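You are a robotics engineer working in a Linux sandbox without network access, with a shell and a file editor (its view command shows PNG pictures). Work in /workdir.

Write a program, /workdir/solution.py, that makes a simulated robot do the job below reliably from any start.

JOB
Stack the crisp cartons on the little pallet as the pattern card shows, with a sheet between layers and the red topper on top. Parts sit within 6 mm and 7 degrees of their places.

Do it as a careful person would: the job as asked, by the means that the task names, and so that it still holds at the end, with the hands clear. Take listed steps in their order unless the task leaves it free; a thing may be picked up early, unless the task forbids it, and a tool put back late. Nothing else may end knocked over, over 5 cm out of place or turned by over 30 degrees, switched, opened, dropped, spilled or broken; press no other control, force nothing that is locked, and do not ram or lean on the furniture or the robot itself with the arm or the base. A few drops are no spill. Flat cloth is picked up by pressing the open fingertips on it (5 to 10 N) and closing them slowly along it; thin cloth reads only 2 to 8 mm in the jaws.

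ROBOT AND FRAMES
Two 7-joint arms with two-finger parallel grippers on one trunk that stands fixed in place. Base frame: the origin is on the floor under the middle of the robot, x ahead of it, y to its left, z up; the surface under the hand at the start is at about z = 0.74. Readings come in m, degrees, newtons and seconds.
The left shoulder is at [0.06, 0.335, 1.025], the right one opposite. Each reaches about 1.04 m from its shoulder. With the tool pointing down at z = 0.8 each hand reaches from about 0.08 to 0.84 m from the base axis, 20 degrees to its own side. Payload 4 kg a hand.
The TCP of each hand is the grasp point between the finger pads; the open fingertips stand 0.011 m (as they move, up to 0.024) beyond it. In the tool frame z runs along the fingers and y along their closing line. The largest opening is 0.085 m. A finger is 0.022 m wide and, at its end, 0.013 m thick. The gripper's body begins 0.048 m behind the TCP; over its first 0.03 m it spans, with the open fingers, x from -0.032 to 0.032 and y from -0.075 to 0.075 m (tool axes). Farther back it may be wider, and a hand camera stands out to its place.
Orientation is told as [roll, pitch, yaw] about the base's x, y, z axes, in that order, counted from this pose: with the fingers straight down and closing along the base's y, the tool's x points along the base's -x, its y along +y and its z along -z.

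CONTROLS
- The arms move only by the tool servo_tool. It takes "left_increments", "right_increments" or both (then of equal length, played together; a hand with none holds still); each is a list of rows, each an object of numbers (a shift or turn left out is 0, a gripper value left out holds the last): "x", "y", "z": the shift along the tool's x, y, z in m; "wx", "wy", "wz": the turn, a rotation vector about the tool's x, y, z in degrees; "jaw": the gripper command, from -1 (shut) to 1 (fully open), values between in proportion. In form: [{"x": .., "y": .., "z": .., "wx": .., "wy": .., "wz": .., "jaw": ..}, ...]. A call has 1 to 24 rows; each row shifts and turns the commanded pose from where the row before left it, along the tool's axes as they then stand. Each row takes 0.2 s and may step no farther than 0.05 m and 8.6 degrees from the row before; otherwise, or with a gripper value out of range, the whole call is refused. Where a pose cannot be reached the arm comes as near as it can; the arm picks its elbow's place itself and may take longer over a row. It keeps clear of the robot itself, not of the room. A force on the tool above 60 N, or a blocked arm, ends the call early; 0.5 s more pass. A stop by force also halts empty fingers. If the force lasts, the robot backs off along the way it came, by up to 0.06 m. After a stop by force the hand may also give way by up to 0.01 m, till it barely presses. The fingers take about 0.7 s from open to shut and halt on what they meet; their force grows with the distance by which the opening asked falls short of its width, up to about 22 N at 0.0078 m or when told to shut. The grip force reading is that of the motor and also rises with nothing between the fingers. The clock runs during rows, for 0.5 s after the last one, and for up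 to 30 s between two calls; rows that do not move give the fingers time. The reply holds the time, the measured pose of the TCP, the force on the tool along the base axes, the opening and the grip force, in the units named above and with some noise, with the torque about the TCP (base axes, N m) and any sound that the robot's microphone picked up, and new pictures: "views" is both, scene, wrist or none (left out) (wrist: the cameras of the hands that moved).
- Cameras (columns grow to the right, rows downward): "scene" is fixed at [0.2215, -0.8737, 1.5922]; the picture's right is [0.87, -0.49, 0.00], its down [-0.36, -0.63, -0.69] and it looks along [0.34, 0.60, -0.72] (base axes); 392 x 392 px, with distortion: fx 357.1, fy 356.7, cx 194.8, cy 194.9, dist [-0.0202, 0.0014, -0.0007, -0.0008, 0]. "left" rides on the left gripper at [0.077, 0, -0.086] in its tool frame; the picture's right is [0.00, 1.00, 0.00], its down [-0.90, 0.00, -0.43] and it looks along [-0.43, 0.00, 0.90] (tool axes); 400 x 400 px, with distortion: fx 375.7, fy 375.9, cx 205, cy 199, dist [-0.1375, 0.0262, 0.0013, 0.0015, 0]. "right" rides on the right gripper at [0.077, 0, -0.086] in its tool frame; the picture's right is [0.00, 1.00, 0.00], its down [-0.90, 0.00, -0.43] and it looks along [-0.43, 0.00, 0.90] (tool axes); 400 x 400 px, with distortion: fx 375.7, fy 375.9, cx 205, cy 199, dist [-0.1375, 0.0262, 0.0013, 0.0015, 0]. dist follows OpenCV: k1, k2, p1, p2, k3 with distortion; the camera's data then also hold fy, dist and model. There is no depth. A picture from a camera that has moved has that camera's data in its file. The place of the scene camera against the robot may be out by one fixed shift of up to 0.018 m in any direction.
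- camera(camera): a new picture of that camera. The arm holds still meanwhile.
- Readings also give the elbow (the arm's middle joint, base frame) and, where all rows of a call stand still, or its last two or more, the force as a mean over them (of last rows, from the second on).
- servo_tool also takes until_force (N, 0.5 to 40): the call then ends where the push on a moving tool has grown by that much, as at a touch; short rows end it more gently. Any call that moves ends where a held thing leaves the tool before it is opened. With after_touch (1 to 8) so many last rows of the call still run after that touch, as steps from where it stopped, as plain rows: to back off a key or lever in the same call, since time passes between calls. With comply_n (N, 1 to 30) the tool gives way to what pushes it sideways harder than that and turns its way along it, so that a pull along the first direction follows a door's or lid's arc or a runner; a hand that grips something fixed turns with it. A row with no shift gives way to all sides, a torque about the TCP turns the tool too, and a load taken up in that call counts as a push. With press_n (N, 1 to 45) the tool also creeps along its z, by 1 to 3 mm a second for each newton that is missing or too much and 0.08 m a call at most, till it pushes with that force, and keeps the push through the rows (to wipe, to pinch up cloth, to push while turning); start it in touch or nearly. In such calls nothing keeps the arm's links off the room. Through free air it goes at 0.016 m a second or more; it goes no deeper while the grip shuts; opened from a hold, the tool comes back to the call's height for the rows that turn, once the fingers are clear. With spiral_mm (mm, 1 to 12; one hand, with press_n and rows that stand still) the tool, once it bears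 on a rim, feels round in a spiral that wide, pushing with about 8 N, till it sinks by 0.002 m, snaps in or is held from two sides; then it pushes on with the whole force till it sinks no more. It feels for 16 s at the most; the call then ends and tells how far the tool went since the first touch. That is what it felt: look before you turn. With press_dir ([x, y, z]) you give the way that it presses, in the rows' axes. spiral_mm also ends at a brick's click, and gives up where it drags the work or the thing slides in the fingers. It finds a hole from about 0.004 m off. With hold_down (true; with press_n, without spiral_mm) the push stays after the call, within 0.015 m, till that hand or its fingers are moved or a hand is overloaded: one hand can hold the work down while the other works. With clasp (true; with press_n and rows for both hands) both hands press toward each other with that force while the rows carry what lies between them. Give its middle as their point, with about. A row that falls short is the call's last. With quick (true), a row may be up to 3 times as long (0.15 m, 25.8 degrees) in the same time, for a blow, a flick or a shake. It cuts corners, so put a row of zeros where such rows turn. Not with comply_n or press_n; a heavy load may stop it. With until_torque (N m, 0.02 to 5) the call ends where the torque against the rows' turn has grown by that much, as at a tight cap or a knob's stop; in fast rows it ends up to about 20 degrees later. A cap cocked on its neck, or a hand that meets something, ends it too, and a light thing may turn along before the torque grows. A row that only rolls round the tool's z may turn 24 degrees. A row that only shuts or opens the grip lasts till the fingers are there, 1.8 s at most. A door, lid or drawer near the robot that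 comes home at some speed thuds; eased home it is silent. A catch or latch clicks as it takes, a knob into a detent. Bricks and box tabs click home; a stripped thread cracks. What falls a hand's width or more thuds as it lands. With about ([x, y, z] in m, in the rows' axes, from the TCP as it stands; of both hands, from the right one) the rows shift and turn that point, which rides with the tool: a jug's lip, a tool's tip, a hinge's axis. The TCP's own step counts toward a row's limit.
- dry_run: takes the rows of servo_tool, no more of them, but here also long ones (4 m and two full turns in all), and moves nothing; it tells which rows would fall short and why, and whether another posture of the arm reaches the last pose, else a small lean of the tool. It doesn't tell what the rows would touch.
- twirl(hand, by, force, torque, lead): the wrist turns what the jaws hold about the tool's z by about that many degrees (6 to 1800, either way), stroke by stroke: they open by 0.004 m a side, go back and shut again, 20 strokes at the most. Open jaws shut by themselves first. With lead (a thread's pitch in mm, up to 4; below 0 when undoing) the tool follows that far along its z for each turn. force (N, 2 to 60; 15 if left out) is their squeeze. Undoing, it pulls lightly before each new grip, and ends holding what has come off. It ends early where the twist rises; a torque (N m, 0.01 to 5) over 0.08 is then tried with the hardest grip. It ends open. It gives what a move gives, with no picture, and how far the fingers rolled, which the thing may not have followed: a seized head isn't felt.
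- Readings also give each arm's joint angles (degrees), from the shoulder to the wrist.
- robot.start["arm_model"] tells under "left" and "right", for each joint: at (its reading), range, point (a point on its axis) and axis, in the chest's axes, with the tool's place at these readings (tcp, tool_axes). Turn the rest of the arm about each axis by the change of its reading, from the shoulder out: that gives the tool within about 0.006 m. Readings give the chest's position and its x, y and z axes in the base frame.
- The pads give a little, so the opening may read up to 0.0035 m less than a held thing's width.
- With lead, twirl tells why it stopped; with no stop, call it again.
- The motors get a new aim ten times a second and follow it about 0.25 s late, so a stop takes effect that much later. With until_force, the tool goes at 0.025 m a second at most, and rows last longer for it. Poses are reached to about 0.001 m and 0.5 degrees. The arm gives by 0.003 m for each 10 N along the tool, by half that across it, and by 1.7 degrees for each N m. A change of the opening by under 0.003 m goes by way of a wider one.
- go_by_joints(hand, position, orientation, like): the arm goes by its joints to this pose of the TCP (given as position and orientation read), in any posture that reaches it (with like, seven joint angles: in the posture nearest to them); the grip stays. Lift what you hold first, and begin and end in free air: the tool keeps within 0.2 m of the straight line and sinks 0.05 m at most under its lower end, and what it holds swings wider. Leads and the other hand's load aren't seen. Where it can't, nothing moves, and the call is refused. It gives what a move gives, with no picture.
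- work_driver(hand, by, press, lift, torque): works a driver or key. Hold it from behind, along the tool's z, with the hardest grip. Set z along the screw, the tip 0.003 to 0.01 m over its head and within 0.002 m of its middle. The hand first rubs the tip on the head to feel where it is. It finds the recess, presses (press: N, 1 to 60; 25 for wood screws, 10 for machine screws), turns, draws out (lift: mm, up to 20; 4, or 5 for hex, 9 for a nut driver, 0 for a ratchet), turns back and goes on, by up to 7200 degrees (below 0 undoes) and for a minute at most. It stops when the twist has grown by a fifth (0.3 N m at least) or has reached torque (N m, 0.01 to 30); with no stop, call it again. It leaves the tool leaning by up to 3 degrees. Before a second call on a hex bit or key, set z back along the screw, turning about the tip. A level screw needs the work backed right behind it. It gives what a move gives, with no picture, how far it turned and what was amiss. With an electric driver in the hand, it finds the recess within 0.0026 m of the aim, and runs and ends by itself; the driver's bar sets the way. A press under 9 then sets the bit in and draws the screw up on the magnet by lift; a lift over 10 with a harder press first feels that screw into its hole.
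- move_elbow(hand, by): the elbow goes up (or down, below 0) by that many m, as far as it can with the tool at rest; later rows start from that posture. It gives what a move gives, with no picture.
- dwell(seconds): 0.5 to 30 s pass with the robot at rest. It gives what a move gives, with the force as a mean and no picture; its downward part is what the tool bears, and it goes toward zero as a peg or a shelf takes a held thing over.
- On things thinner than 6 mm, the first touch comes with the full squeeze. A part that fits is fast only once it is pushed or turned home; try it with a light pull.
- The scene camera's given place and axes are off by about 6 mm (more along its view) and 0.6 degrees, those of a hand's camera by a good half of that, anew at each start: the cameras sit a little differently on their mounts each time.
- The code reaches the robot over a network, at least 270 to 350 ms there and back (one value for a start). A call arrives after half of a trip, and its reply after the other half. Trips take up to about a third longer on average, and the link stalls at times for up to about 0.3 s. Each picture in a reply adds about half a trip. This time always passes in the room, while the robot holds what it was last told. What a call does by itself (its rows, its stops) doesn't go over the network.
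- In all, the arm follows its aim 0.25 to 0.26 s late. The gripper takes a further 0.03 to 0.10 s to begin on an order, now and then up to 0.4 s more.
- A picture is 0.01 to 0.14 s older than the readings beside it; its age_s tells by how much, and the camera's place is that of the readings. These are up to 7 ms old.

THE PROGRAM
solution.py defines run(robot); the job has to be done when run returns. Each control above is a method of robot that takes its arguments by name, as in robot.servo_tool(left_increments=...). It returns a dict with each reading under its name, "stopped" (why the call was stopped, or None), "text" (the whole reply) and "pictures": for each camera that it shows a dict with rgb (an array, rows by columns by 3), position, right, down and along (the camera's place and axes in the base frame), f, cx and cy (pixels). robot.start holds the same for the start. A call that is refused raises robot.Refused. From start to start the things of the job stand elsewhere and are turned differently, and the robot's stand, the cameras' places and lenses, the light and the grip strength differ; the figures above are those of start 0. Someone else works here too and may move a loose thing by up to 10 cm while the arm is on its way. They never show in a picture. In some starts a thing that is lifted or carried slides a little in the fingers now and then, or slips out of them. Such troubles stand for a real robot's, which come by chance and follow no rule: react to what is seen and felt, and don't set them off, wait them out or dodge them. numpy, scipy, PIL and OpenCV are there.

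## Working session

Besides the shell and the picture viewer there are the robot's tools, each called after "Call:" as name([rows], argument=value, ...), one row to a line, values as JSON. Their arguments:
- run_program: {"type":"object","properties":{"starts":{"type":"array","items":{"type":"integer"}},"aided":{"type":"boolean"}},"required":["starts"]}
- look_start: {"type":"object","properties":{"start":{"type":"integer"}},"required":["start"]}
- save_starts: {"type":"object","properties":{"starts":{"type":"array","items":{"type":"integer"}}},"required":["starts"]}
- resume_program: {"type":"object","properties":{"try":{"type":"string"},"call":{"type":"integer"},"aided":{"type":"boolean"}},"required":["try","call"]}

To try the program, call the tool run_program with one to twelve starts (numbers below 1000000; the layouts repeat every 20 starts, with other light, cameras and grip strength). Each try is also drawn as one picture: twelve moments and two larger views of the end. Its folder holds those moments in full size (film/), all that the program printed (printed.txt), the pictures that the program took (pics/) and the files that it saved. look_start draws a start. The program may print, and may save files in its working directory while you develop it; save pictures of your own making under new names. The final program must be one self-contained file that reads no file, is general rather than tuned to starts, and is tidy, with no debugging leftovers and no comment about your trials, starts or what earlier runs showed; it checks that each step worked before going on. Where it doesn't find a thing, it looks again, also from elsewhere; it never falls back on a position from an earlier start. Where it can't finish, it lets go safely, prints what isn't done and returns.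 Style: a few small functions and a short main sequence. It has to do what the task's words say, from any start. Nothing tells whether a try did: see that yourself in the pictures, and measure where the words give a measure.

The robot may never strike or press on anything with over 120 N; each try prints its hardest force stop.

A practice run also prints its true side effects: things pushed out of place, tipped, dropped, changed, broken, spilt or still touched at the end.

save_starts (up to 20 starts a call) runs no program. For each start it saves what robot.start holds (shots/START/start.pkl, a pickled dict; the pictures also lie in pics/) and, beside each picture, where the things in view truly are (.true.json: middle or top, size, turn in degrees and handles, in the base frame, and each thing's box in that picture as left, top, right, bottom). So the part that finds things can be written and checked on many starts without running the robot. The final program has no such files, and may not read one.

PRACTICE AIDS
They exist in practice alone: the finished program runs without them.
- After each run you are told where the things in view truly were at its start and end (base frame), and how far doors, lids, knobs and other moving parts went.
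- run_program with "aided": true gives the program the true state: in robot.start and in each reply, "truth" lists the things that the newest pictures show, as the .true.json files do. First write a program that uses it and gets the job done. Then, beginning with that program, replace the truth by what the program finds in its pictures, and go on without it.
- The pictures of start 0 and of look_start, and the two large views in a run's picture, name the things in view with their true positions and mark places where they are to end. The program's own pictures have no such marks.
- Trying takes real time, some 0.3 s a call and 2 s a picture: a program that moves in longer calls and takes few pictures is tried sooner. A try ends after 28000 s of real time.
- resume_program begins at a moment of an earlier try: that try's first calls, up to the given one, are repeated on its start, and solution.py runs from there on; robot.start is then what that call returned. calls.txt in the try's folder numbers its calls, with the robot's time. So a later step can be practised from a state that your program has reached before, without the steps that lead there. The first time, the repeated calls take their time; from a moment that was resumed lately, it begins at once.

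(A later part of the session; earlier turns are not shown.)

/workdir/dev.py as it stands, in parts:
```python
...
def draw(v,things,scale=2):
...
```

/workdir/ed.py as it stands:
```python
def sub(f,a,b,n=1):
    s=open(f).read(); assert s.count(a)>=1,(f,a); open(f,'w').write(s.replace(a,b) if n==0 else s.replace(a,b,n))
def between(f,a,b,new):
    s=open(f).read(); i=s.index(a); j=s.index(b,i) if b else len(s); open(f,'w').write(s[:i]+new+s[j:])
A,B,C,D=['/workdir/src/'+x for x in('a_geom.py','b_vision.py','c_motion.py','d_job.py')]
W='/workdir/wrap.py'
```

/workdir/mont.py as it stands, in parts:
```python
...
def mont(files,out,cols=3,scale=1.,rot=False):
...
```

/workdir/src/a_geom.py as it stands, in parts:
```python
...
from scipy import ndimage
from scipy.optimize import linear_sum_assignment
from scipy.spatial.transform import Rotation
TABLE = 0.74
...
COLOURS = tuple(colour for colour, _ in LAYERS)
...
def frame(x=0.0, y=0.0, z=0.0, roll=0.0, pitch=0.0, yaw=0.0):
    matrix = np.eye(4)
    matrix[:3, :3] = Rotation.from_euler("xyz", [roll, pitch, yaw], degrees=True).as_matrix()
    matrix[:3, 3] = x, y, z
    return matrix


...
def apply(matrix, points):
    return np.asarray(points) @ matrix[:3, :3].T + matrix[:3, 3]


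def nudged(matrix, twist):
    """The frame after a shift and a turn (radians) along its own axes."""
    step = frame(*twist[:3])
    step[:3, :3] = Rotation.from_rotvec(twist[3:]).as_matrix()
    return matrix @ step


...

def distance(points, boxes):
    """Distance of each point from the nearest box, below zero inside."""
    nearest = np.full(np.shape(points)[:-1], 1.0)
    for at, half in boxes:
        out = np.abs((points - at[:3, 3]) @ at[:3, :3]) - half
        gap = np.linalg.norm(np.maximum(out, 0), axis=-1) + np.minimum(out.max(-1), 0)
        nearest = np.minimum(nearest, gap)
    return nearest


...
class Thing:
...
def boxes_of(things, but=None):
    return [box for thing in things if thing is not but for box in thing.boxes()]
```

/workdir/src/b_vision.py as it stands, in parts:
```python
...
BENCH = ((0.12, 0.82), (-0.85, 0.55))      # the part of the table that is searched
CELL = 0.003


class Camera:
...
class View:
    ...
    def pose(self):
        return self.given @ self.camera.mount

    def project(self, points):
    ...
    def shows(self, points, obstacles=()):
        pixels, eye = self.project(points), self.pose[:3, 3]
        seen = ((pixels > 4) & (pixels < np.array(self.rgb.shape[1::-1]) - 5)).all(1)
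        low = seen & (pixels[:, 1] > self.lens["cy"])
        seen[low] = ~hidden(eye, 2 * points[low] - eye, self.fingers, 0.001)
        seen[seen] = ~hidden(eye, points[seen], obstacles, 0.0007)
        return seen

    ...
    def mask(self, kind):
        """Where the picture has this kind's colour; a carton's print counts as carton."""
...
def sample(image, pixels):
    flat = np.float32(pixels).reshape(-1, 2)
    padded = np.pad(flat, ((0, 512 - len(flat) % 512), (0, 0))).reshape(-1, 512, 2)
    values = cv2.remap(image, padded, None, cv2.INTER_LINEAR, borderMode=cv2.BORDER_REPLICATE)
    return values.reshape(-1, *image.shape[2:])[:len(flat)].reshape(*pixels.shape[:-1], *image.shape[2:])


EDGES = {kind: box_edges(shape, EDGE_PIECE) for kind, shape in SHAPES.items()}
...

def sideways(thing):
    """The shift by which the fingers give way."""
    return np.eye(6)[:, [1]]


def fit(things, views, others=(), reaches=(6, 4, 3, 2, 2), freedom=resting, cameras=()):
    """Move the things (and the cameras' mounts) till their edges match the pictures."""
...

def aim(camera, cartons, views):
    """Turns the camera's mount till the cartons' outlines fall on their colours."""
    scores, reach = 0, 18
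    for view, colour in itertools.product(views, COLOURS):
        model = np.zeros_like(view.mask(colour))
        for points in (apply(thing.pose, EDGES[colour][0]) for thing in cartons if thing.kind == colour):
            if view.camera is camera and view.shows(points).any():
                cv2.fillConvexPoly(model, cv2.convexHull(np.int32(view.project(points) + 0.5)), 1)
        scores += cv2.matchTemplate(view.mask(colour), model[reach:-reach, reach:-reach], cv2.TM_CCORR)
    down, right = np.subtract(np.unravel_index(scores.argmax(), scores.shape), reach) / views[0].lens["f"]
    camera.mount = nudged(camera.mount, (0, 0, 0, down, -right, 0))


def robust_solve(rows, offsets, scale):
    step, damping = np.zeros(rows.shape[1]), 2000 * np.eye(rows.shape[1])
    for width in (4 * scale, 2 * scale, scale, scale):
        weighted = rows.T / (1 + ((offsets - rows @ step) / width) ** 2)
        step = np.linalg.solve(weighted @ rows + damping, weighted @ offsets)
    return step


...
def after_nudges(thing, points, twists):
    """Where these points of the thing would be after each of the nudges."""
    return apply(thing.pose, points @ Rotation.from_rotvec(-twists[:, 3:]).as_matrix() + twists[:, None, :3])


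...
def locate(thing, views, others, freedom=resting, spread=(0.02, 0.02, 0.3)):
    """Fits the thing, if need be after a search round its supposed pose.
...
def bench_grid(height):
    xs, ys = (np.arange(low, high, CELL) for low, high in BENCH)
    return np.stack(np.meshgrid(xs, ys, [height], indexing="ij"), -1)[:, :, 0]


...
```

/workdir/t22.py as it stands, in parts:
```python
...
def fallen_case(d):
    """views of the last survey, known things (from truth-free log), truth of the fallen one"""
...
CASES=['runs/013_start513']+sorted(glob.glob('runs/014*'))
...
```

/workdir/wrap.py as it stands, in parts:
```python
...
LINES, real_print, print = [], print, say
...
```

View /workdir/v/m.png

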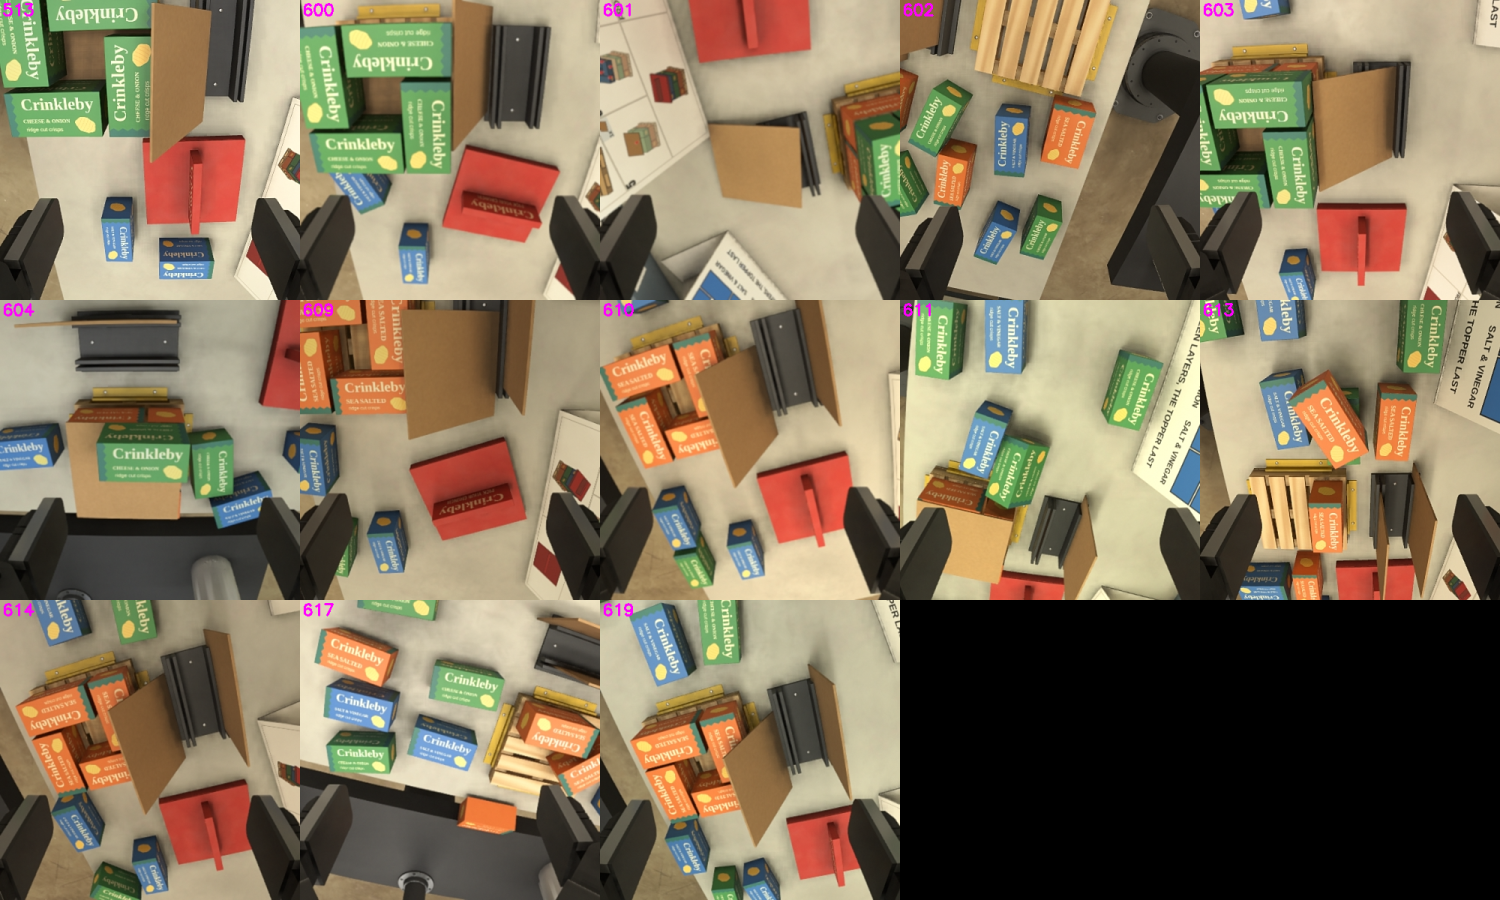

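```bash
cd /workdir && cp -r src src_013 && python3 - <<'EOF'
from ed import *
sub(B,'''def sideways(thing):''','''def free(thing):
    return np.eye(6)


def sideways(thing):''')
between(B,"def aim(","def robust_solve",'''def silhouette(view, things):
    covered = np.zeros(view.rgb.shape[:2], np.float32)
    for thing in things:
        points = apply(thing.pose, EDGES[thing.kind][0])
        if view.shows(points).any():
            cv2.fillConvexPoly(covered, cv2.convexHull(np.int32(view.project(points) + 0.5)), 1)
    return covered


def aim(camera, cartons, views):
    """Turns the camera's mount till the cartons' outlines fall on their colours."""
    scores, reach = 0, 18
    for view, colour in itertools.product(views, COLOURS):
        if view.camera is camera:
            model = silhouette(view, [thing for thing in cartons if thing.kind == colour])
            scores += cv2.matchTemplate(view.mask(colour), model[reach:-reach, reach:-reach], cv2.TM_CCORR)
    down, right = np.subtract(np.unravel_index(scores.argmax(), scores.shape), reach) / views[0].lens["f"]
    camera.mount = nudged(camera.mount, (0, 0, 0, down, -right, 0))


''')
open(B,'a').write('''

def evidence(kind, view, others):
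    """For each pixel: above zero where it has the kind's colour unexplained, below where it can't be."""
    explained = silhouette(view, [other for other in others if other.kind in (kind, "pallet")])
    score = view.mask(kind) * (1 - 0.9 * explained) - (1 - view.mask(kind)) * (1 - silhouette(view, others))
    score[[0, -1]] = score[:, [0, -1]] = score[FINGER_ROW:] = 0
    return cv2.GaussianBlur(score, (0, 0), 1.5, borderType=cv2.BORDER_REPLICATE)


def strays(kind, views, others, count):
    """The likeliest poses for a thing that has fallen and may lie in any way."""
    scores, random = [evidence(kind, view, others) for view in views], np.random.default_rng(0)

    def likelihood(points):
        seen = sum(sample(score, view.project(points)) for score, view in zip(scores, views))
        return np.where((points[..., 2] < TABLE) | (distance(points, boxes_of(others)) < -0.002), -2, seen)

    grid = np.stack([bench_grid(height)[::4, ::4] for height in TABLE + np.arange(0.01, 0.26, 0.012)])
    likely = ndimage.gaussian_filter(np.maximum(likelihood(grid), 0), 2)
    body, found = random.permutation(EDGES[kind][0])[:60] * 0.92, []
    for _ in range(count):
        middle = grid.reshape(-1, 3)[likely.argmax()]
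        likely[np.linalg.norm(grid - middle, axis=-1) < 0.05] = 0
        thing = Thing(kind, frame(*middle))
        for scale in (3, *0.7 ** np.arange(10)):
            twists = random.normal(size=(2000 if scale > 1 else 300, 6)) * np.repeat((min(scale, 1) * 0.014, 0.4 * scale), 3)
            twists[0] = 0
            thing.pose = nudged(thing.pose, twists[likelihood(after_nudges(thing, body, twists)).sum(1).argmax()])
        found.append(thing)
    return found
''')
sub(B,"CELL = 0.003\n","CELL = 0.003\nFINGER_ROW = 300                           # below it, the open fingers take up much of the picture\n")
EOF
cat > t23.py <<'EOF'
from t22 import *
np.set_printoptions(precision=1,suppress=True,linewidth=200)
ims=[]
for d in CASES:
    kind,V,others,odd=fallen_case(d); V=V[:12]; t=odd[-1]
    t0=time.time(); F=strays(kind,V,others,3); t1=time.time()
    out=[]
    for th in F:
        e0=np.linalg.norm(th.place-t['centre'])*1e3
        fit([th],V,others,(10,8,6,5),free)
        s=locate(th,V,others,free,(0.008,)*3+(0.1,)*3)
        out.append((round(s,2),round(e0),round(np.linalg.norm(th.place-t['centre'])*1e3,1),round(np.degrees(np.arccos(th.pose[2,2])))))
    print(d[-3:],kind,t['tilt'],out,'%.1f %.1f'%(t1-t0,time.time()-t1))
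    th=F[np.argmax([o[0] for o in out])]
    v=min(V,key=lambda v:np.linalg.norm(v.project(np.array(t['centre']))-(200,170)))
    ims.append(draw(v,[th],1))
mont(ims,'v/m.png',5,0.75)
EOF
python3 t23.py
```

```text
513 sheet 119 [(np.float64(0.48), 39, np.float64(24.4), 61), (np.float64(0.46), 31, np.float64(25.3), 61), (np.float64(0.61), 22, np.float64(11.4), 124)] 6.4 3.5
600 sheet 110 [(np.float64(0.44), 68, np.float64(86.6), 77), (np.float64(0.83), 14, np.float64(1.8), 110), (np.float64(0.52), 28, np.float64(11.2), 71)] 5.2 3.1
601 sheet 20 [(np.float64(0.25), 12, np.float64(34.5), 96), (np.float64(0.23), 44, np.float64(48.6), 88), (np.float64(0.22), 52, np.float64(61.5), 88)] 4.8 3.8
602 orange 90 [(np.float64(0.66), 4, np.float64(5.6), 166), (np.float64(0.61), 9, np.float64(5.3), 155), (np.float64(0.48), 34, np.float64(46.5), 67)] 4.9 3.1
603 sheet 137 [(np.float64(0.81), 19, np.float64(1.1), 137), (np.float64(0.82), 4, np.float64(1.1), 43), (np.float64(0.33), 44, np.float64(42.0), 88)] 6.0 5.1
604 green 92 [(np.float64(0.95), 2, np.float64(0.5), 92), (np.float64(0.53), 31, np.float64(30.6), 55), (np.float64(0.56), 31, np.float64(29.1), 128)] 6.6 3.1
609 sheet 141 [(np.float64(0.26), 19, np.float64(24.4), 104), (np.float64(0.23), 17, np.float64(16.8), 57), (np.float64(0.27), 16, np.float64(9.5), 61)] 6.2 4.3
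610 sheet 117 [(np.float64(0.0), 79, np.float64(122.5), 87), (np.float64(0.82), 10, np.float64(1.0), 117), (np.float64(0.41), 31, np.float64(38.3), 81)] 6.0 3.9
611 green 40 [(np.float64(0.59), 11, np.float64(16.8), 83), (np.float64(0.6), 8, np.float64(12.3), 86), (np.float64(0.57), 8, np.float64(10.6), 89)] 6.4 4.2
613 orange 0 [(np.float64(0.96), 1, np.float64(1.4), 0), (np.float64(0.67), 16, np.float64(17.8), 95), (np.float64(0.57), 14, np.float64(10.9), 88)] 6.4 3.0
614 sheet 117 [(np.float64(0.83), 9, np.float64(1.6), 117), (np.float64(0.47), 60, np.float64(71.9), 76), (np.float64(0.5), 24, np.float64(17.8), 105)] 6.0 4.3
617 orange 128 [(np.float64(0.32), 51, np.float64(37.3), 46), (np.float64(0.46), 61, np.float64(49.3), 126), (np.float64(0.32), 49, np.float64(50.3), 71)] 6.5 3.5
619 sheet 118 [(np.float64(0.42), 26, np.float64(7.2), 81), (np.float64(0.33), 35, np.float64(44.5), 89), (np.float64(0.34), 32, np.float64(38.7), 96)] 6.1 4.0
```

```bash
cd /workdir && python3 - <<'EOF'
from ed import *
sub(A,'''def distance(points, boxes):''','''def box_faces(size, spacing):
    """Patches of a box's faces: their middles, and their outward normals times their areas."""
    middles, areas = [], []
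    for axis, side in itertools.product(range(3), (-1, 1)):
        counts = np.where(np.arange(3) == axis, 1, np.ceil(np.divide(size, spacing)))
        steps = [((np.arange(count) + 0.5) / count - 0.5) * length for count, length in zip(counts, size)]
        steps[axis] = [side * size[axis] / 2]
        middles += itertools.product(*steps)
        areas += [side * np.eye(3)[axis] * np.prod(size / counts) / size[axis]] * int(counts.prod())
    return np.array(middles), np.array(areas)


def distance(points, boxes):''')
between(B,"def strays(",None,'''def coverage(thing, views, scores, twists):
    """The sum of the pixels' scores within the thing's outline, after each of these nudges."""
    middle, size = thing.shape[0]
    patches, areas = box_faces(size, max(size) / 6)
    points = after_nudges(thing, patches + middle, twists)
    areas, total = after_nudges(thing, patches + middle + areas, twists) - points, 0
    for view, score in zip(views, scores):
        rays = view.pose[:3, 3] - points
        shown = np.maximum((rays * areas).sum(-1), 0) / np.linalg.norm(rays, axis=-1) ** 3
        total += (shown * sample(score, view.project(points))).sum(1)
    return total - 10 * np.maximum(TABLE - points[..., 2].min(1), 0)


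def strays(kind, views, others, count):
    """The likeliest poses for a thing that has fallen and may lie in any way."""
    scores, random = [evidence(kind, view, others) for view in views], np.random.default_rng(0)
    grid = np.stack([bench_grid(height)[::4, ::4] for height in TABLE + np.arange(0.01, 0.26, 0.012)])
    seen = sum(sample(score, view.project(grid)) for score, view in zip(scores, views))
    likely = ndimage.gaussian_filter(np.maximum(seen, 0) * (distance(grid, boxes_of(others)) > 0), 2)
    found = []
    for _ in range(count):
        middle = grid.reshape(-1, 3)[likely.argmax()]
        likely[np.linalg.norm(grid - middle, axis=-1) < 0.03] = 0
        near = [i for i, view in enumerate(views) if view.shows(middle + 0.05 * (np.eye(3) - 0.4)).any()]
        thing = Thing(kind, frame(*middle))
        for scale in (3, *0.8 ** np.arange(14)):
            twists = random.normal(size=(1000 if scale > 1 else 150, 6)) * np.repeat((min(scale, 1) * 0.014, 0.4 * scale), 3)
            twists[0] = 0
            twists[1::2] *= random.random((len(twists) // 2, 6)) < 0.3
            best = coverage(thing, [views[i] for i in near], [scores[i] for i in near], twists).argmax()
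            thing.pose = nudged(thing.pose, twists[best])
        thing.score = coverage(thing, views, scores, twists[:1])[0]
        found.append(thing)
    return found
''')
EOF
sed -i 's/out.append((round(s,2),round(e0),round(np.linalg.norm(th.place-t\[.centre.\])\*1e3,1),/out.append((round(float(s),2),round(float(th.score),2),round(e0),round(float(np.linalg.norm(th.place-t["centre"]))*1e3,1),/' t23.py; python3 t23.py
```

```text
513 sheet 119 [(0.46, 0.11, 54, 61.1, 15), (0.47, 0.11, 47, 51.0, 23), (0.9, 0.17, 7, 0.9, 119)] 3.3 3.4
600 sheet 110 [(0.47, 0.06, 58, 59.4, 15), (0.63, 0.06, 58, 51.9, 11), (0.58, 0.05, 57, 56.0, 4)] 3.3 4.3
601 sheet 20 [(0.98, 0.2, 3, 1.7, 21), (0.98, 0.2, 4, 1.7, 21), (0.98, 0.2, 3, 1.7, 21)] 3.1 1.5
602 orange 90 [(0.94, 0.2, 9, 0.7, 90), (0.68, 0.2, 10, 2.5, 19), (0.95, 0.21, 6, 0.7, 90)] 3.6 2.4
603 sheet 137 [(0.78, 0.13, 27, 20.7, 42), (0.48, 0.13, 32, 14.6, 18), (0.81, 0.17, 10, 1.1, 43)] 2.6 4.1
604 green 92 [(0.95, 0.13, 8, 0.5, 92), (0.95, 0.13, 6, 0.5, 92), (0.6, 0.11, 9, 7.3, 4)] 3.4 2.5
609 sheet 141 [(0.49, 0.31, 1, 8.1, 22), (0.83, 0.33, 7, 1.7, 39), (0.47, 0.3, 26, 19.7, 8)] 3.0 4.4
610 sheet 117 [(0.5, 0.06, 51, 44.8, 9), (0.5, 0.06, 51, 48.6, 6), (0.34, 0.02, 28, 32.6, 146)] 2.8 3.9
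611 green 40 [(0.89, 0.15, 7, 1.3, 141), (0.52, 0.15, 11, 2.4, 113), (0.6, 0.15, 11, 4.9, 118)] 3.3 4.2
613 orange 0 [(0.68, 0.25, 4, 8.0, 82), (0.96, 0.26, 9, 1.4, 0), (0.58, 0.25, 5, 3.2, 100)] 3.4 3.4
614 sheet 117 [(0.82, 0.09, 18, 1.6, 117), (0.83, 0.09, 17, 1.6, 63), (0.56, 0.02, 46, 41.2, 15)] 2.5 3.8
617 orange 128 [(0.55, 0.03, 49, 38.1, 40), (0.67, 0.03, 40, 35.6, 66), (0.68, 0.03, 52, 28.2, 30)] 2.9 3.4
619 sheet 118 [(0.44, 0.11, 53, 45.0, 176), (0.85, 0.19, 9, 1.3, 62), (0.55, 0.13, 45, 38.6, 15)] 2.7 3.9
```

```bash
cd /workdir && python3 -c "import scipy;print(scipy.__version__)" && python3 - <<'EOF'
from ed import *
sub(A,"from scipy.optimize import linear_sum_assignment","from scipy.optimize import differential_evolution, linear_sum_assignment")
between(B,"def coverage(",None,'''def coverage(thing, scored, obstacles, twists):
    """The sum of the pixels' scores within the thing's outline, after each of these nudges."""
    middle, size = thing.shape[0]
    patches, areas = box_faces(size, max(size) / 5)
    points = after_nudges(thing, patches + middle, twists)
    areas = after_nudges(thing, patches + middle + areas, twists) - points
    total = 10 * np.minimum(np.minimum(points[..., 2] - TABLE, distance(points, obstacles)).min(1), 0)
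    for view, score in scored:
        rays = view.pose[:3, 3] - points
        shown = np.maximum((rays * areas).sum(-1), 0) / (rays * rays).sum(-1) ** 1.5
        total += (shown * sample(score, view.project(points))).sum(1)
    return total


def strays(kind, views, others, count):
    """The likeliest poses for a thing that has fallen and may lie in any way."""
    scored = [(view, evidence(kind, view, others)) for view in views]
    grid = np.stack([bench_grid(height)[::4, ::4] for height in TABLE + np.arange(0.01, 0.26, 0.012)])
    seen = sum(sample(score, view.project(grid)) for view, score in scored)
    likely = ndimage.gaussian_filter(np.maximum(seen, 0) * (distance(grid, boxes_of(others)) > 0), 2)
    for _ in range(count):
        thing = Thing(kind, frame(*grid.reshape(-1, 3)[likely.argmax()]))
        likely[np.linalg.norm(grid - thing.place, axis=-1) < 0.03] = 0
        near = [pair for pair in scored if pair[0].shows(thing.place + 0.05 * (np.eye(3) - 0.4)).any()]
        obstacles = boxes_of(other for other in others if np.linalg.norm(other.place - thing.place) < 0.17)
        best = differential_evolution(lambda twists: -coverage(thing, near, obstacles, twists.T),
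                                      [(-0.06, 0.06)] * 3 + [(-1.7, 1.7)] * 3, STRAT, maxiter=ITER, popsize=POP, tol=0,
                                      polish=False, updating="deferred", vectorized=True, recombination=REC, mutation=MUT)
        thing.pose = nudged(thing.pose, best.x)
        thing.score = -best.fun
        yield thing
''')
EOF
cat > t23.py <<'EOF'
from t22 import *
import dev
np.set_printoptions(precision=1,suppress=True,linewidth=200)
CS=[(d,*fallen_case(d)) for d in CASES if '617' not in d]
for cfg in eval(sys.argv[1]):
  dev.STRAT,dev.ITER,dev.POP,dev.REC,dev.MUT=cfg; good=0; t0=time.time(); line=''
  for d,kind,V,others,odd in CS:
    V=V[:12]; t=odd[-1]
    F=list(strays(kind,V,others,3))
    out=[]
    for th in F:
        e0=np.linalg.norm(th.place-t['centre'])*1e3
        fit([th],V,others,(10,8,6,5),free)
        s=locate(th,V,others,free,(0.008,)*3+(0.1,)*3)
        e=np.linalg.norm(th.place-t['centre'])*1e3
        out.append((round(float(s),2),round(float(th.score),2),round(e0),round(float(e),1)))
    ok=[o[0]>.75 and o[3]<3 for o in out]; good+=sum(ok); line+=' %s:%d'%(d[-3:],sum(ok))
    if not any(ok) or any(o[0]>.72 and o[3]>3 for o in out): print('   ',d[-3:],kind,t['tilt'],out)
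  print(cfg,good,line,'%.0f s'%(time.time()-t0),flush=True)
EOF
python3 t23.py '[("best1bin",40,15,.7,(.5,1)),("randtobest1bin",50,12,.9,(.4,.8))]' & python3 t23.py '[("best1bin",25,25,.9,(.3,.9)),("currenttobest1bin",50,12,.7,(.4,.9))]'; wait
```

```text
1.16.1Traceback (most recent call last):
    return self._mapfunc(func, iterable)
           ~~~~~~~~~~~~~^^^^^^^^^^^^^^^^
    return np.atleast_1d(func(x.T))
                         ~~~~^^^^^
    return self.f(x, *self.args)
           ~~~~~~^^^^^^^^^^^^^^^
TypeError: strays.<locals>.<lambda>() takes 1 positional argument but 9 were given

The above exception was the direct cause of the following exception:

Traceback (most recent call last):
TypeError: The map-like callable must be of the form f(func, iterable)

The above exception was the direct cause of the following exception:

Traceback (most recent call last):
  File "/workdir/t23.py", line 9, in <module>
    F=list(strays(kind,V,others,3))
  File "<string>", line 394, in strays
RuntimeError: The map-like callable must be of the form f(func, iterable), returning a sequence of numbers the same length as 'iterable'
Traceback (most recent call last):
TypeError: strays.<locals>.<lambda>() takes 1 positional argument but 9 were given

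The above exception was the direct cause of the following exception:

Traceback (most recent call last):
TypeError: The map-like callable must be of the form f(func, iterable)

The above exception was the direct cause of the following exception:

Traceback (most recent call last):
  File "/workdir/t23.py", line 9, in <module>
    F=list(strays(kind,V,others,3))
  File "<string>", line 394, in strays
RuntimeError: The map-like callable must be of the form f(func, iterable), returning a sequence of numbers the same length as 'iterable'
```

```bash
cd /workdir && sed -i 's/\* 3, STRAT, maxiter/* 3, strategy=STRAT, maxiter/' src/b_vision.py; (python3 t23.py '[("best1bin",40,15,.7,(.5,1)),("randtobest1bin",50,12,.9,(.4,.8))]' & python3 t23.py '[("best1bin",25,25,.9,(.3,.9)),("currenttobest1bin",50,12,.7,(.4,.9))]'; wait) 2>&1 | tail -40
```

```text
('best1bin', 25, 25, 0.9, (0.3, 0.9)) 24  513:2 600:1 601:3 602:2 603:1 604:3 609:2 610:2 611:2 613:2 614:1 619:3 98 s
    513 sheet 119 [(0.9, 0.2, 9, 1.0), (0.93, 0.17, 74, 102.2), (0.89, 0.21, 26, 1.0)]
    600 sheet 110 [(0.74, 0.15, 72, 68.1), (0.83, 0.12, 21, 1.8), (0.0, 0.17, 73, 78.5)]
    603 sheet 137 [(0.39, 0.26, 28, 25.5), (0.58, 0.25, 28, 28.0), (0.59, 0.26, 33, 34.5)]
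    611 green 40 [(0.62, 0.17, 5, 3.5), (0.59, 0.17, 5, 2.9), (0.61, 0.19, 8, 8.3)]
    613 orange 0 [(0.58, 0.27, 7, 3.5), (0.61, 0.25, 12, 4.9), (0.58, 0.26, 5, 3.3)]
    619 sheet 118 [(0.85, 0.22, 13, 1.4), (0.85, 0.22, 15, 1.3), (0.73, 0.17, 64, 72.0)]
('best1bin', 40, 15, 0.7, (0.5, 1)) 20  513:2 600:1 601:2 602:3 603:0 604:3 609:2 610:2 611:0 613:0 614:3 619:2 103 s
    611 green 40 [(0.52, 0.17, 6, 5.3), (0.58, 0.17, 5, 4.6), (0.58, 0.19, 8, 8.8)]
('currenttobest1bin', 50, 12, 0.7, (0.4, 0.9)) 21  513:2 600:1 601:3 602:3 603:1 604:3 609:1 610:1 611:0 613:1 614:3 619:2 90 s
    513 sheet 119 [(0.89, 0.19, 9, 1.0), (0.89, 0.18, 70, 97.9), (0.9, 0.22, 15, 1.0)]
    603 sheet 137 [(0.35, 0.27, 19, 17.8), (0.0, 0.23, 34, 33.7), (0.42, 0.27, 19, 23.3)]
    611 green 40 [(0.59, 0.17, 5, 4.7), (0.57, 0.17, 3, 4.5), (0.57, 0.2, 4, 4.6)]
('randtobest1bin', 50, 12, 0.9, (0.4, 0.8)) 23  513:2 600:1 601:3 602:3 603:0 604:3 609:2 610:1 611:0 613:3 614:3 619:2 87 s
```

```bash
cd /workdir && cat > t24.py <<'EOF'
from t22 import *
ims=[]
for d in ('runs/014_start603','runs/014_start600','runs/014_start611'):
    kind,V,others,odd=fallen_case(d); t=odd[-1]
    V=sorted(V[:12],key=lambda v:np.linalg.norm(v.project(np.array(t['centre']))-(200,170)))[:4]
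    for v in V:
        e=evidence(kind,v,others)
        im=v.lens['rgb'][...,::-1]*.5
        im[...,1]+=np.clip(e,0,1)*125; im[...,0]+=np.clip(-e,0,1)*100
        ims.append(np.uint8(im))
mont(ims,'v/m.png',4,0.8)
EOF
python3 t24.py
```

```text
(no output)
```

View /workdir/v/m.png

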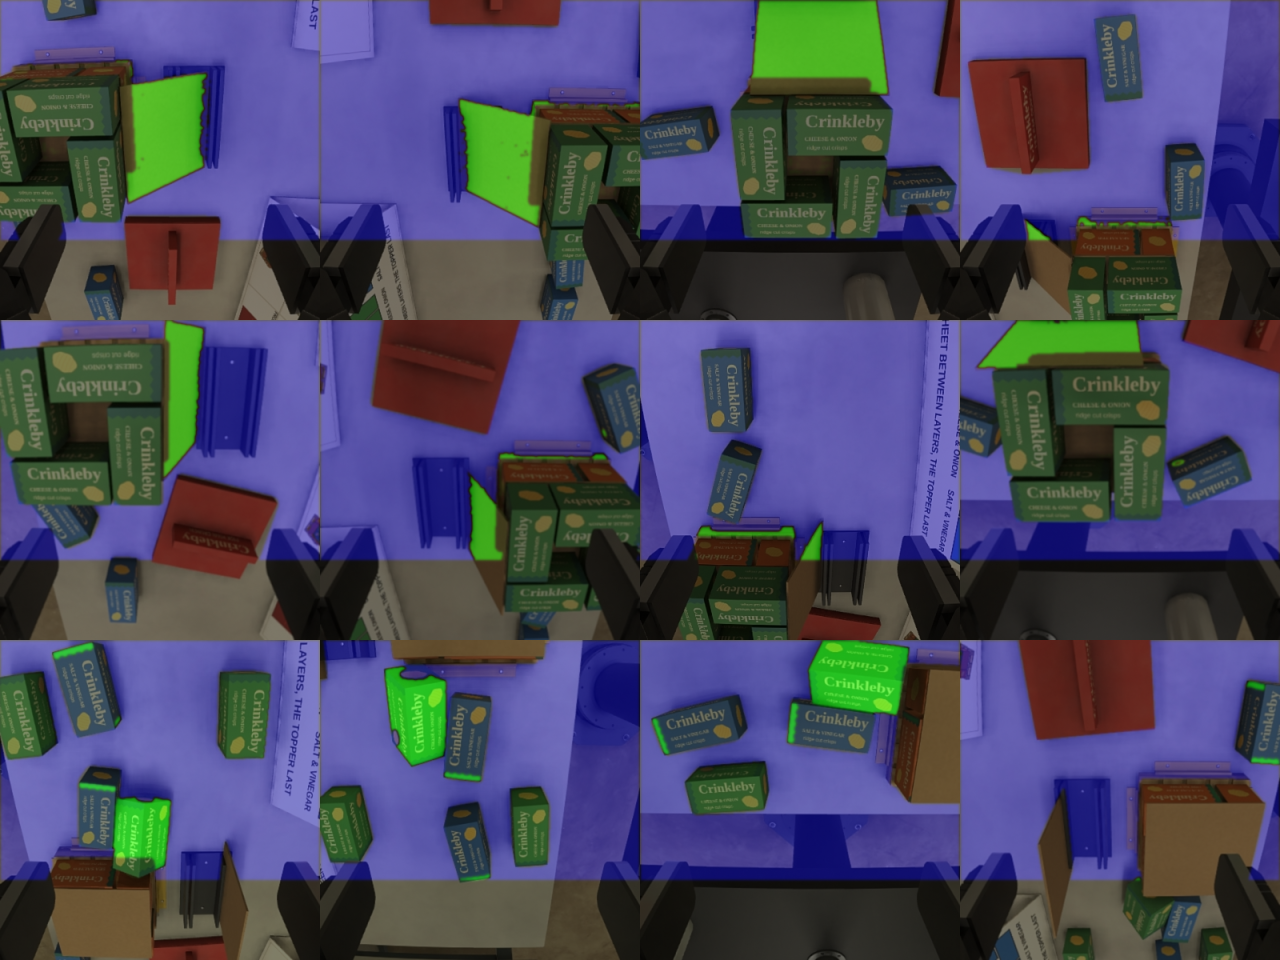

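```bash
cd /workdir && ls && cat build.py && wc -l src/*.py src_013/*.py && nproc
```

```text
an1.py
build.py
dev.py
ed.py
fit1.pkl
mont.py
mv.py
pics
runs
shots
solution.py
src
src_011
src_013
src_old
start0
t1.py
t10.py
t11.py
t12.py
t13.py
t14.py
t15.py
t16.py
t17.py
t18.py
t19.py
t2.py
t20.py
t21.py
t22.py
t23.py
t24.py
t3.py
t4.py
t5.py
t6.py
t7.py
t8.py
t9.py
tr.py
v
wrap.py
import glob,sys
s=''.join(open(f).read() for f in sorted(glob.glob('/workdir/src/[a-z]_*.py')))
if 'dev' in sys.argv: s+=open('/workdir/wrap.py').read()+''.join('\n'+a for a in sys.argv[2:])+'\n'
open('/workdir/solution.py','w').write(s); compile(s,'solution.py','exec'); print(s.count('\n'),'lines')
   173 src/a_geom.py
   399 src/b_vision.py
   219 src/c_motion.py
   410 src/d_job.py
   161 src_013/a_geom.py
   346 src_013/b_vision.py
   219 src_013/c_motion.py
   410 src_013/d_job.py
  2337 total
2
```

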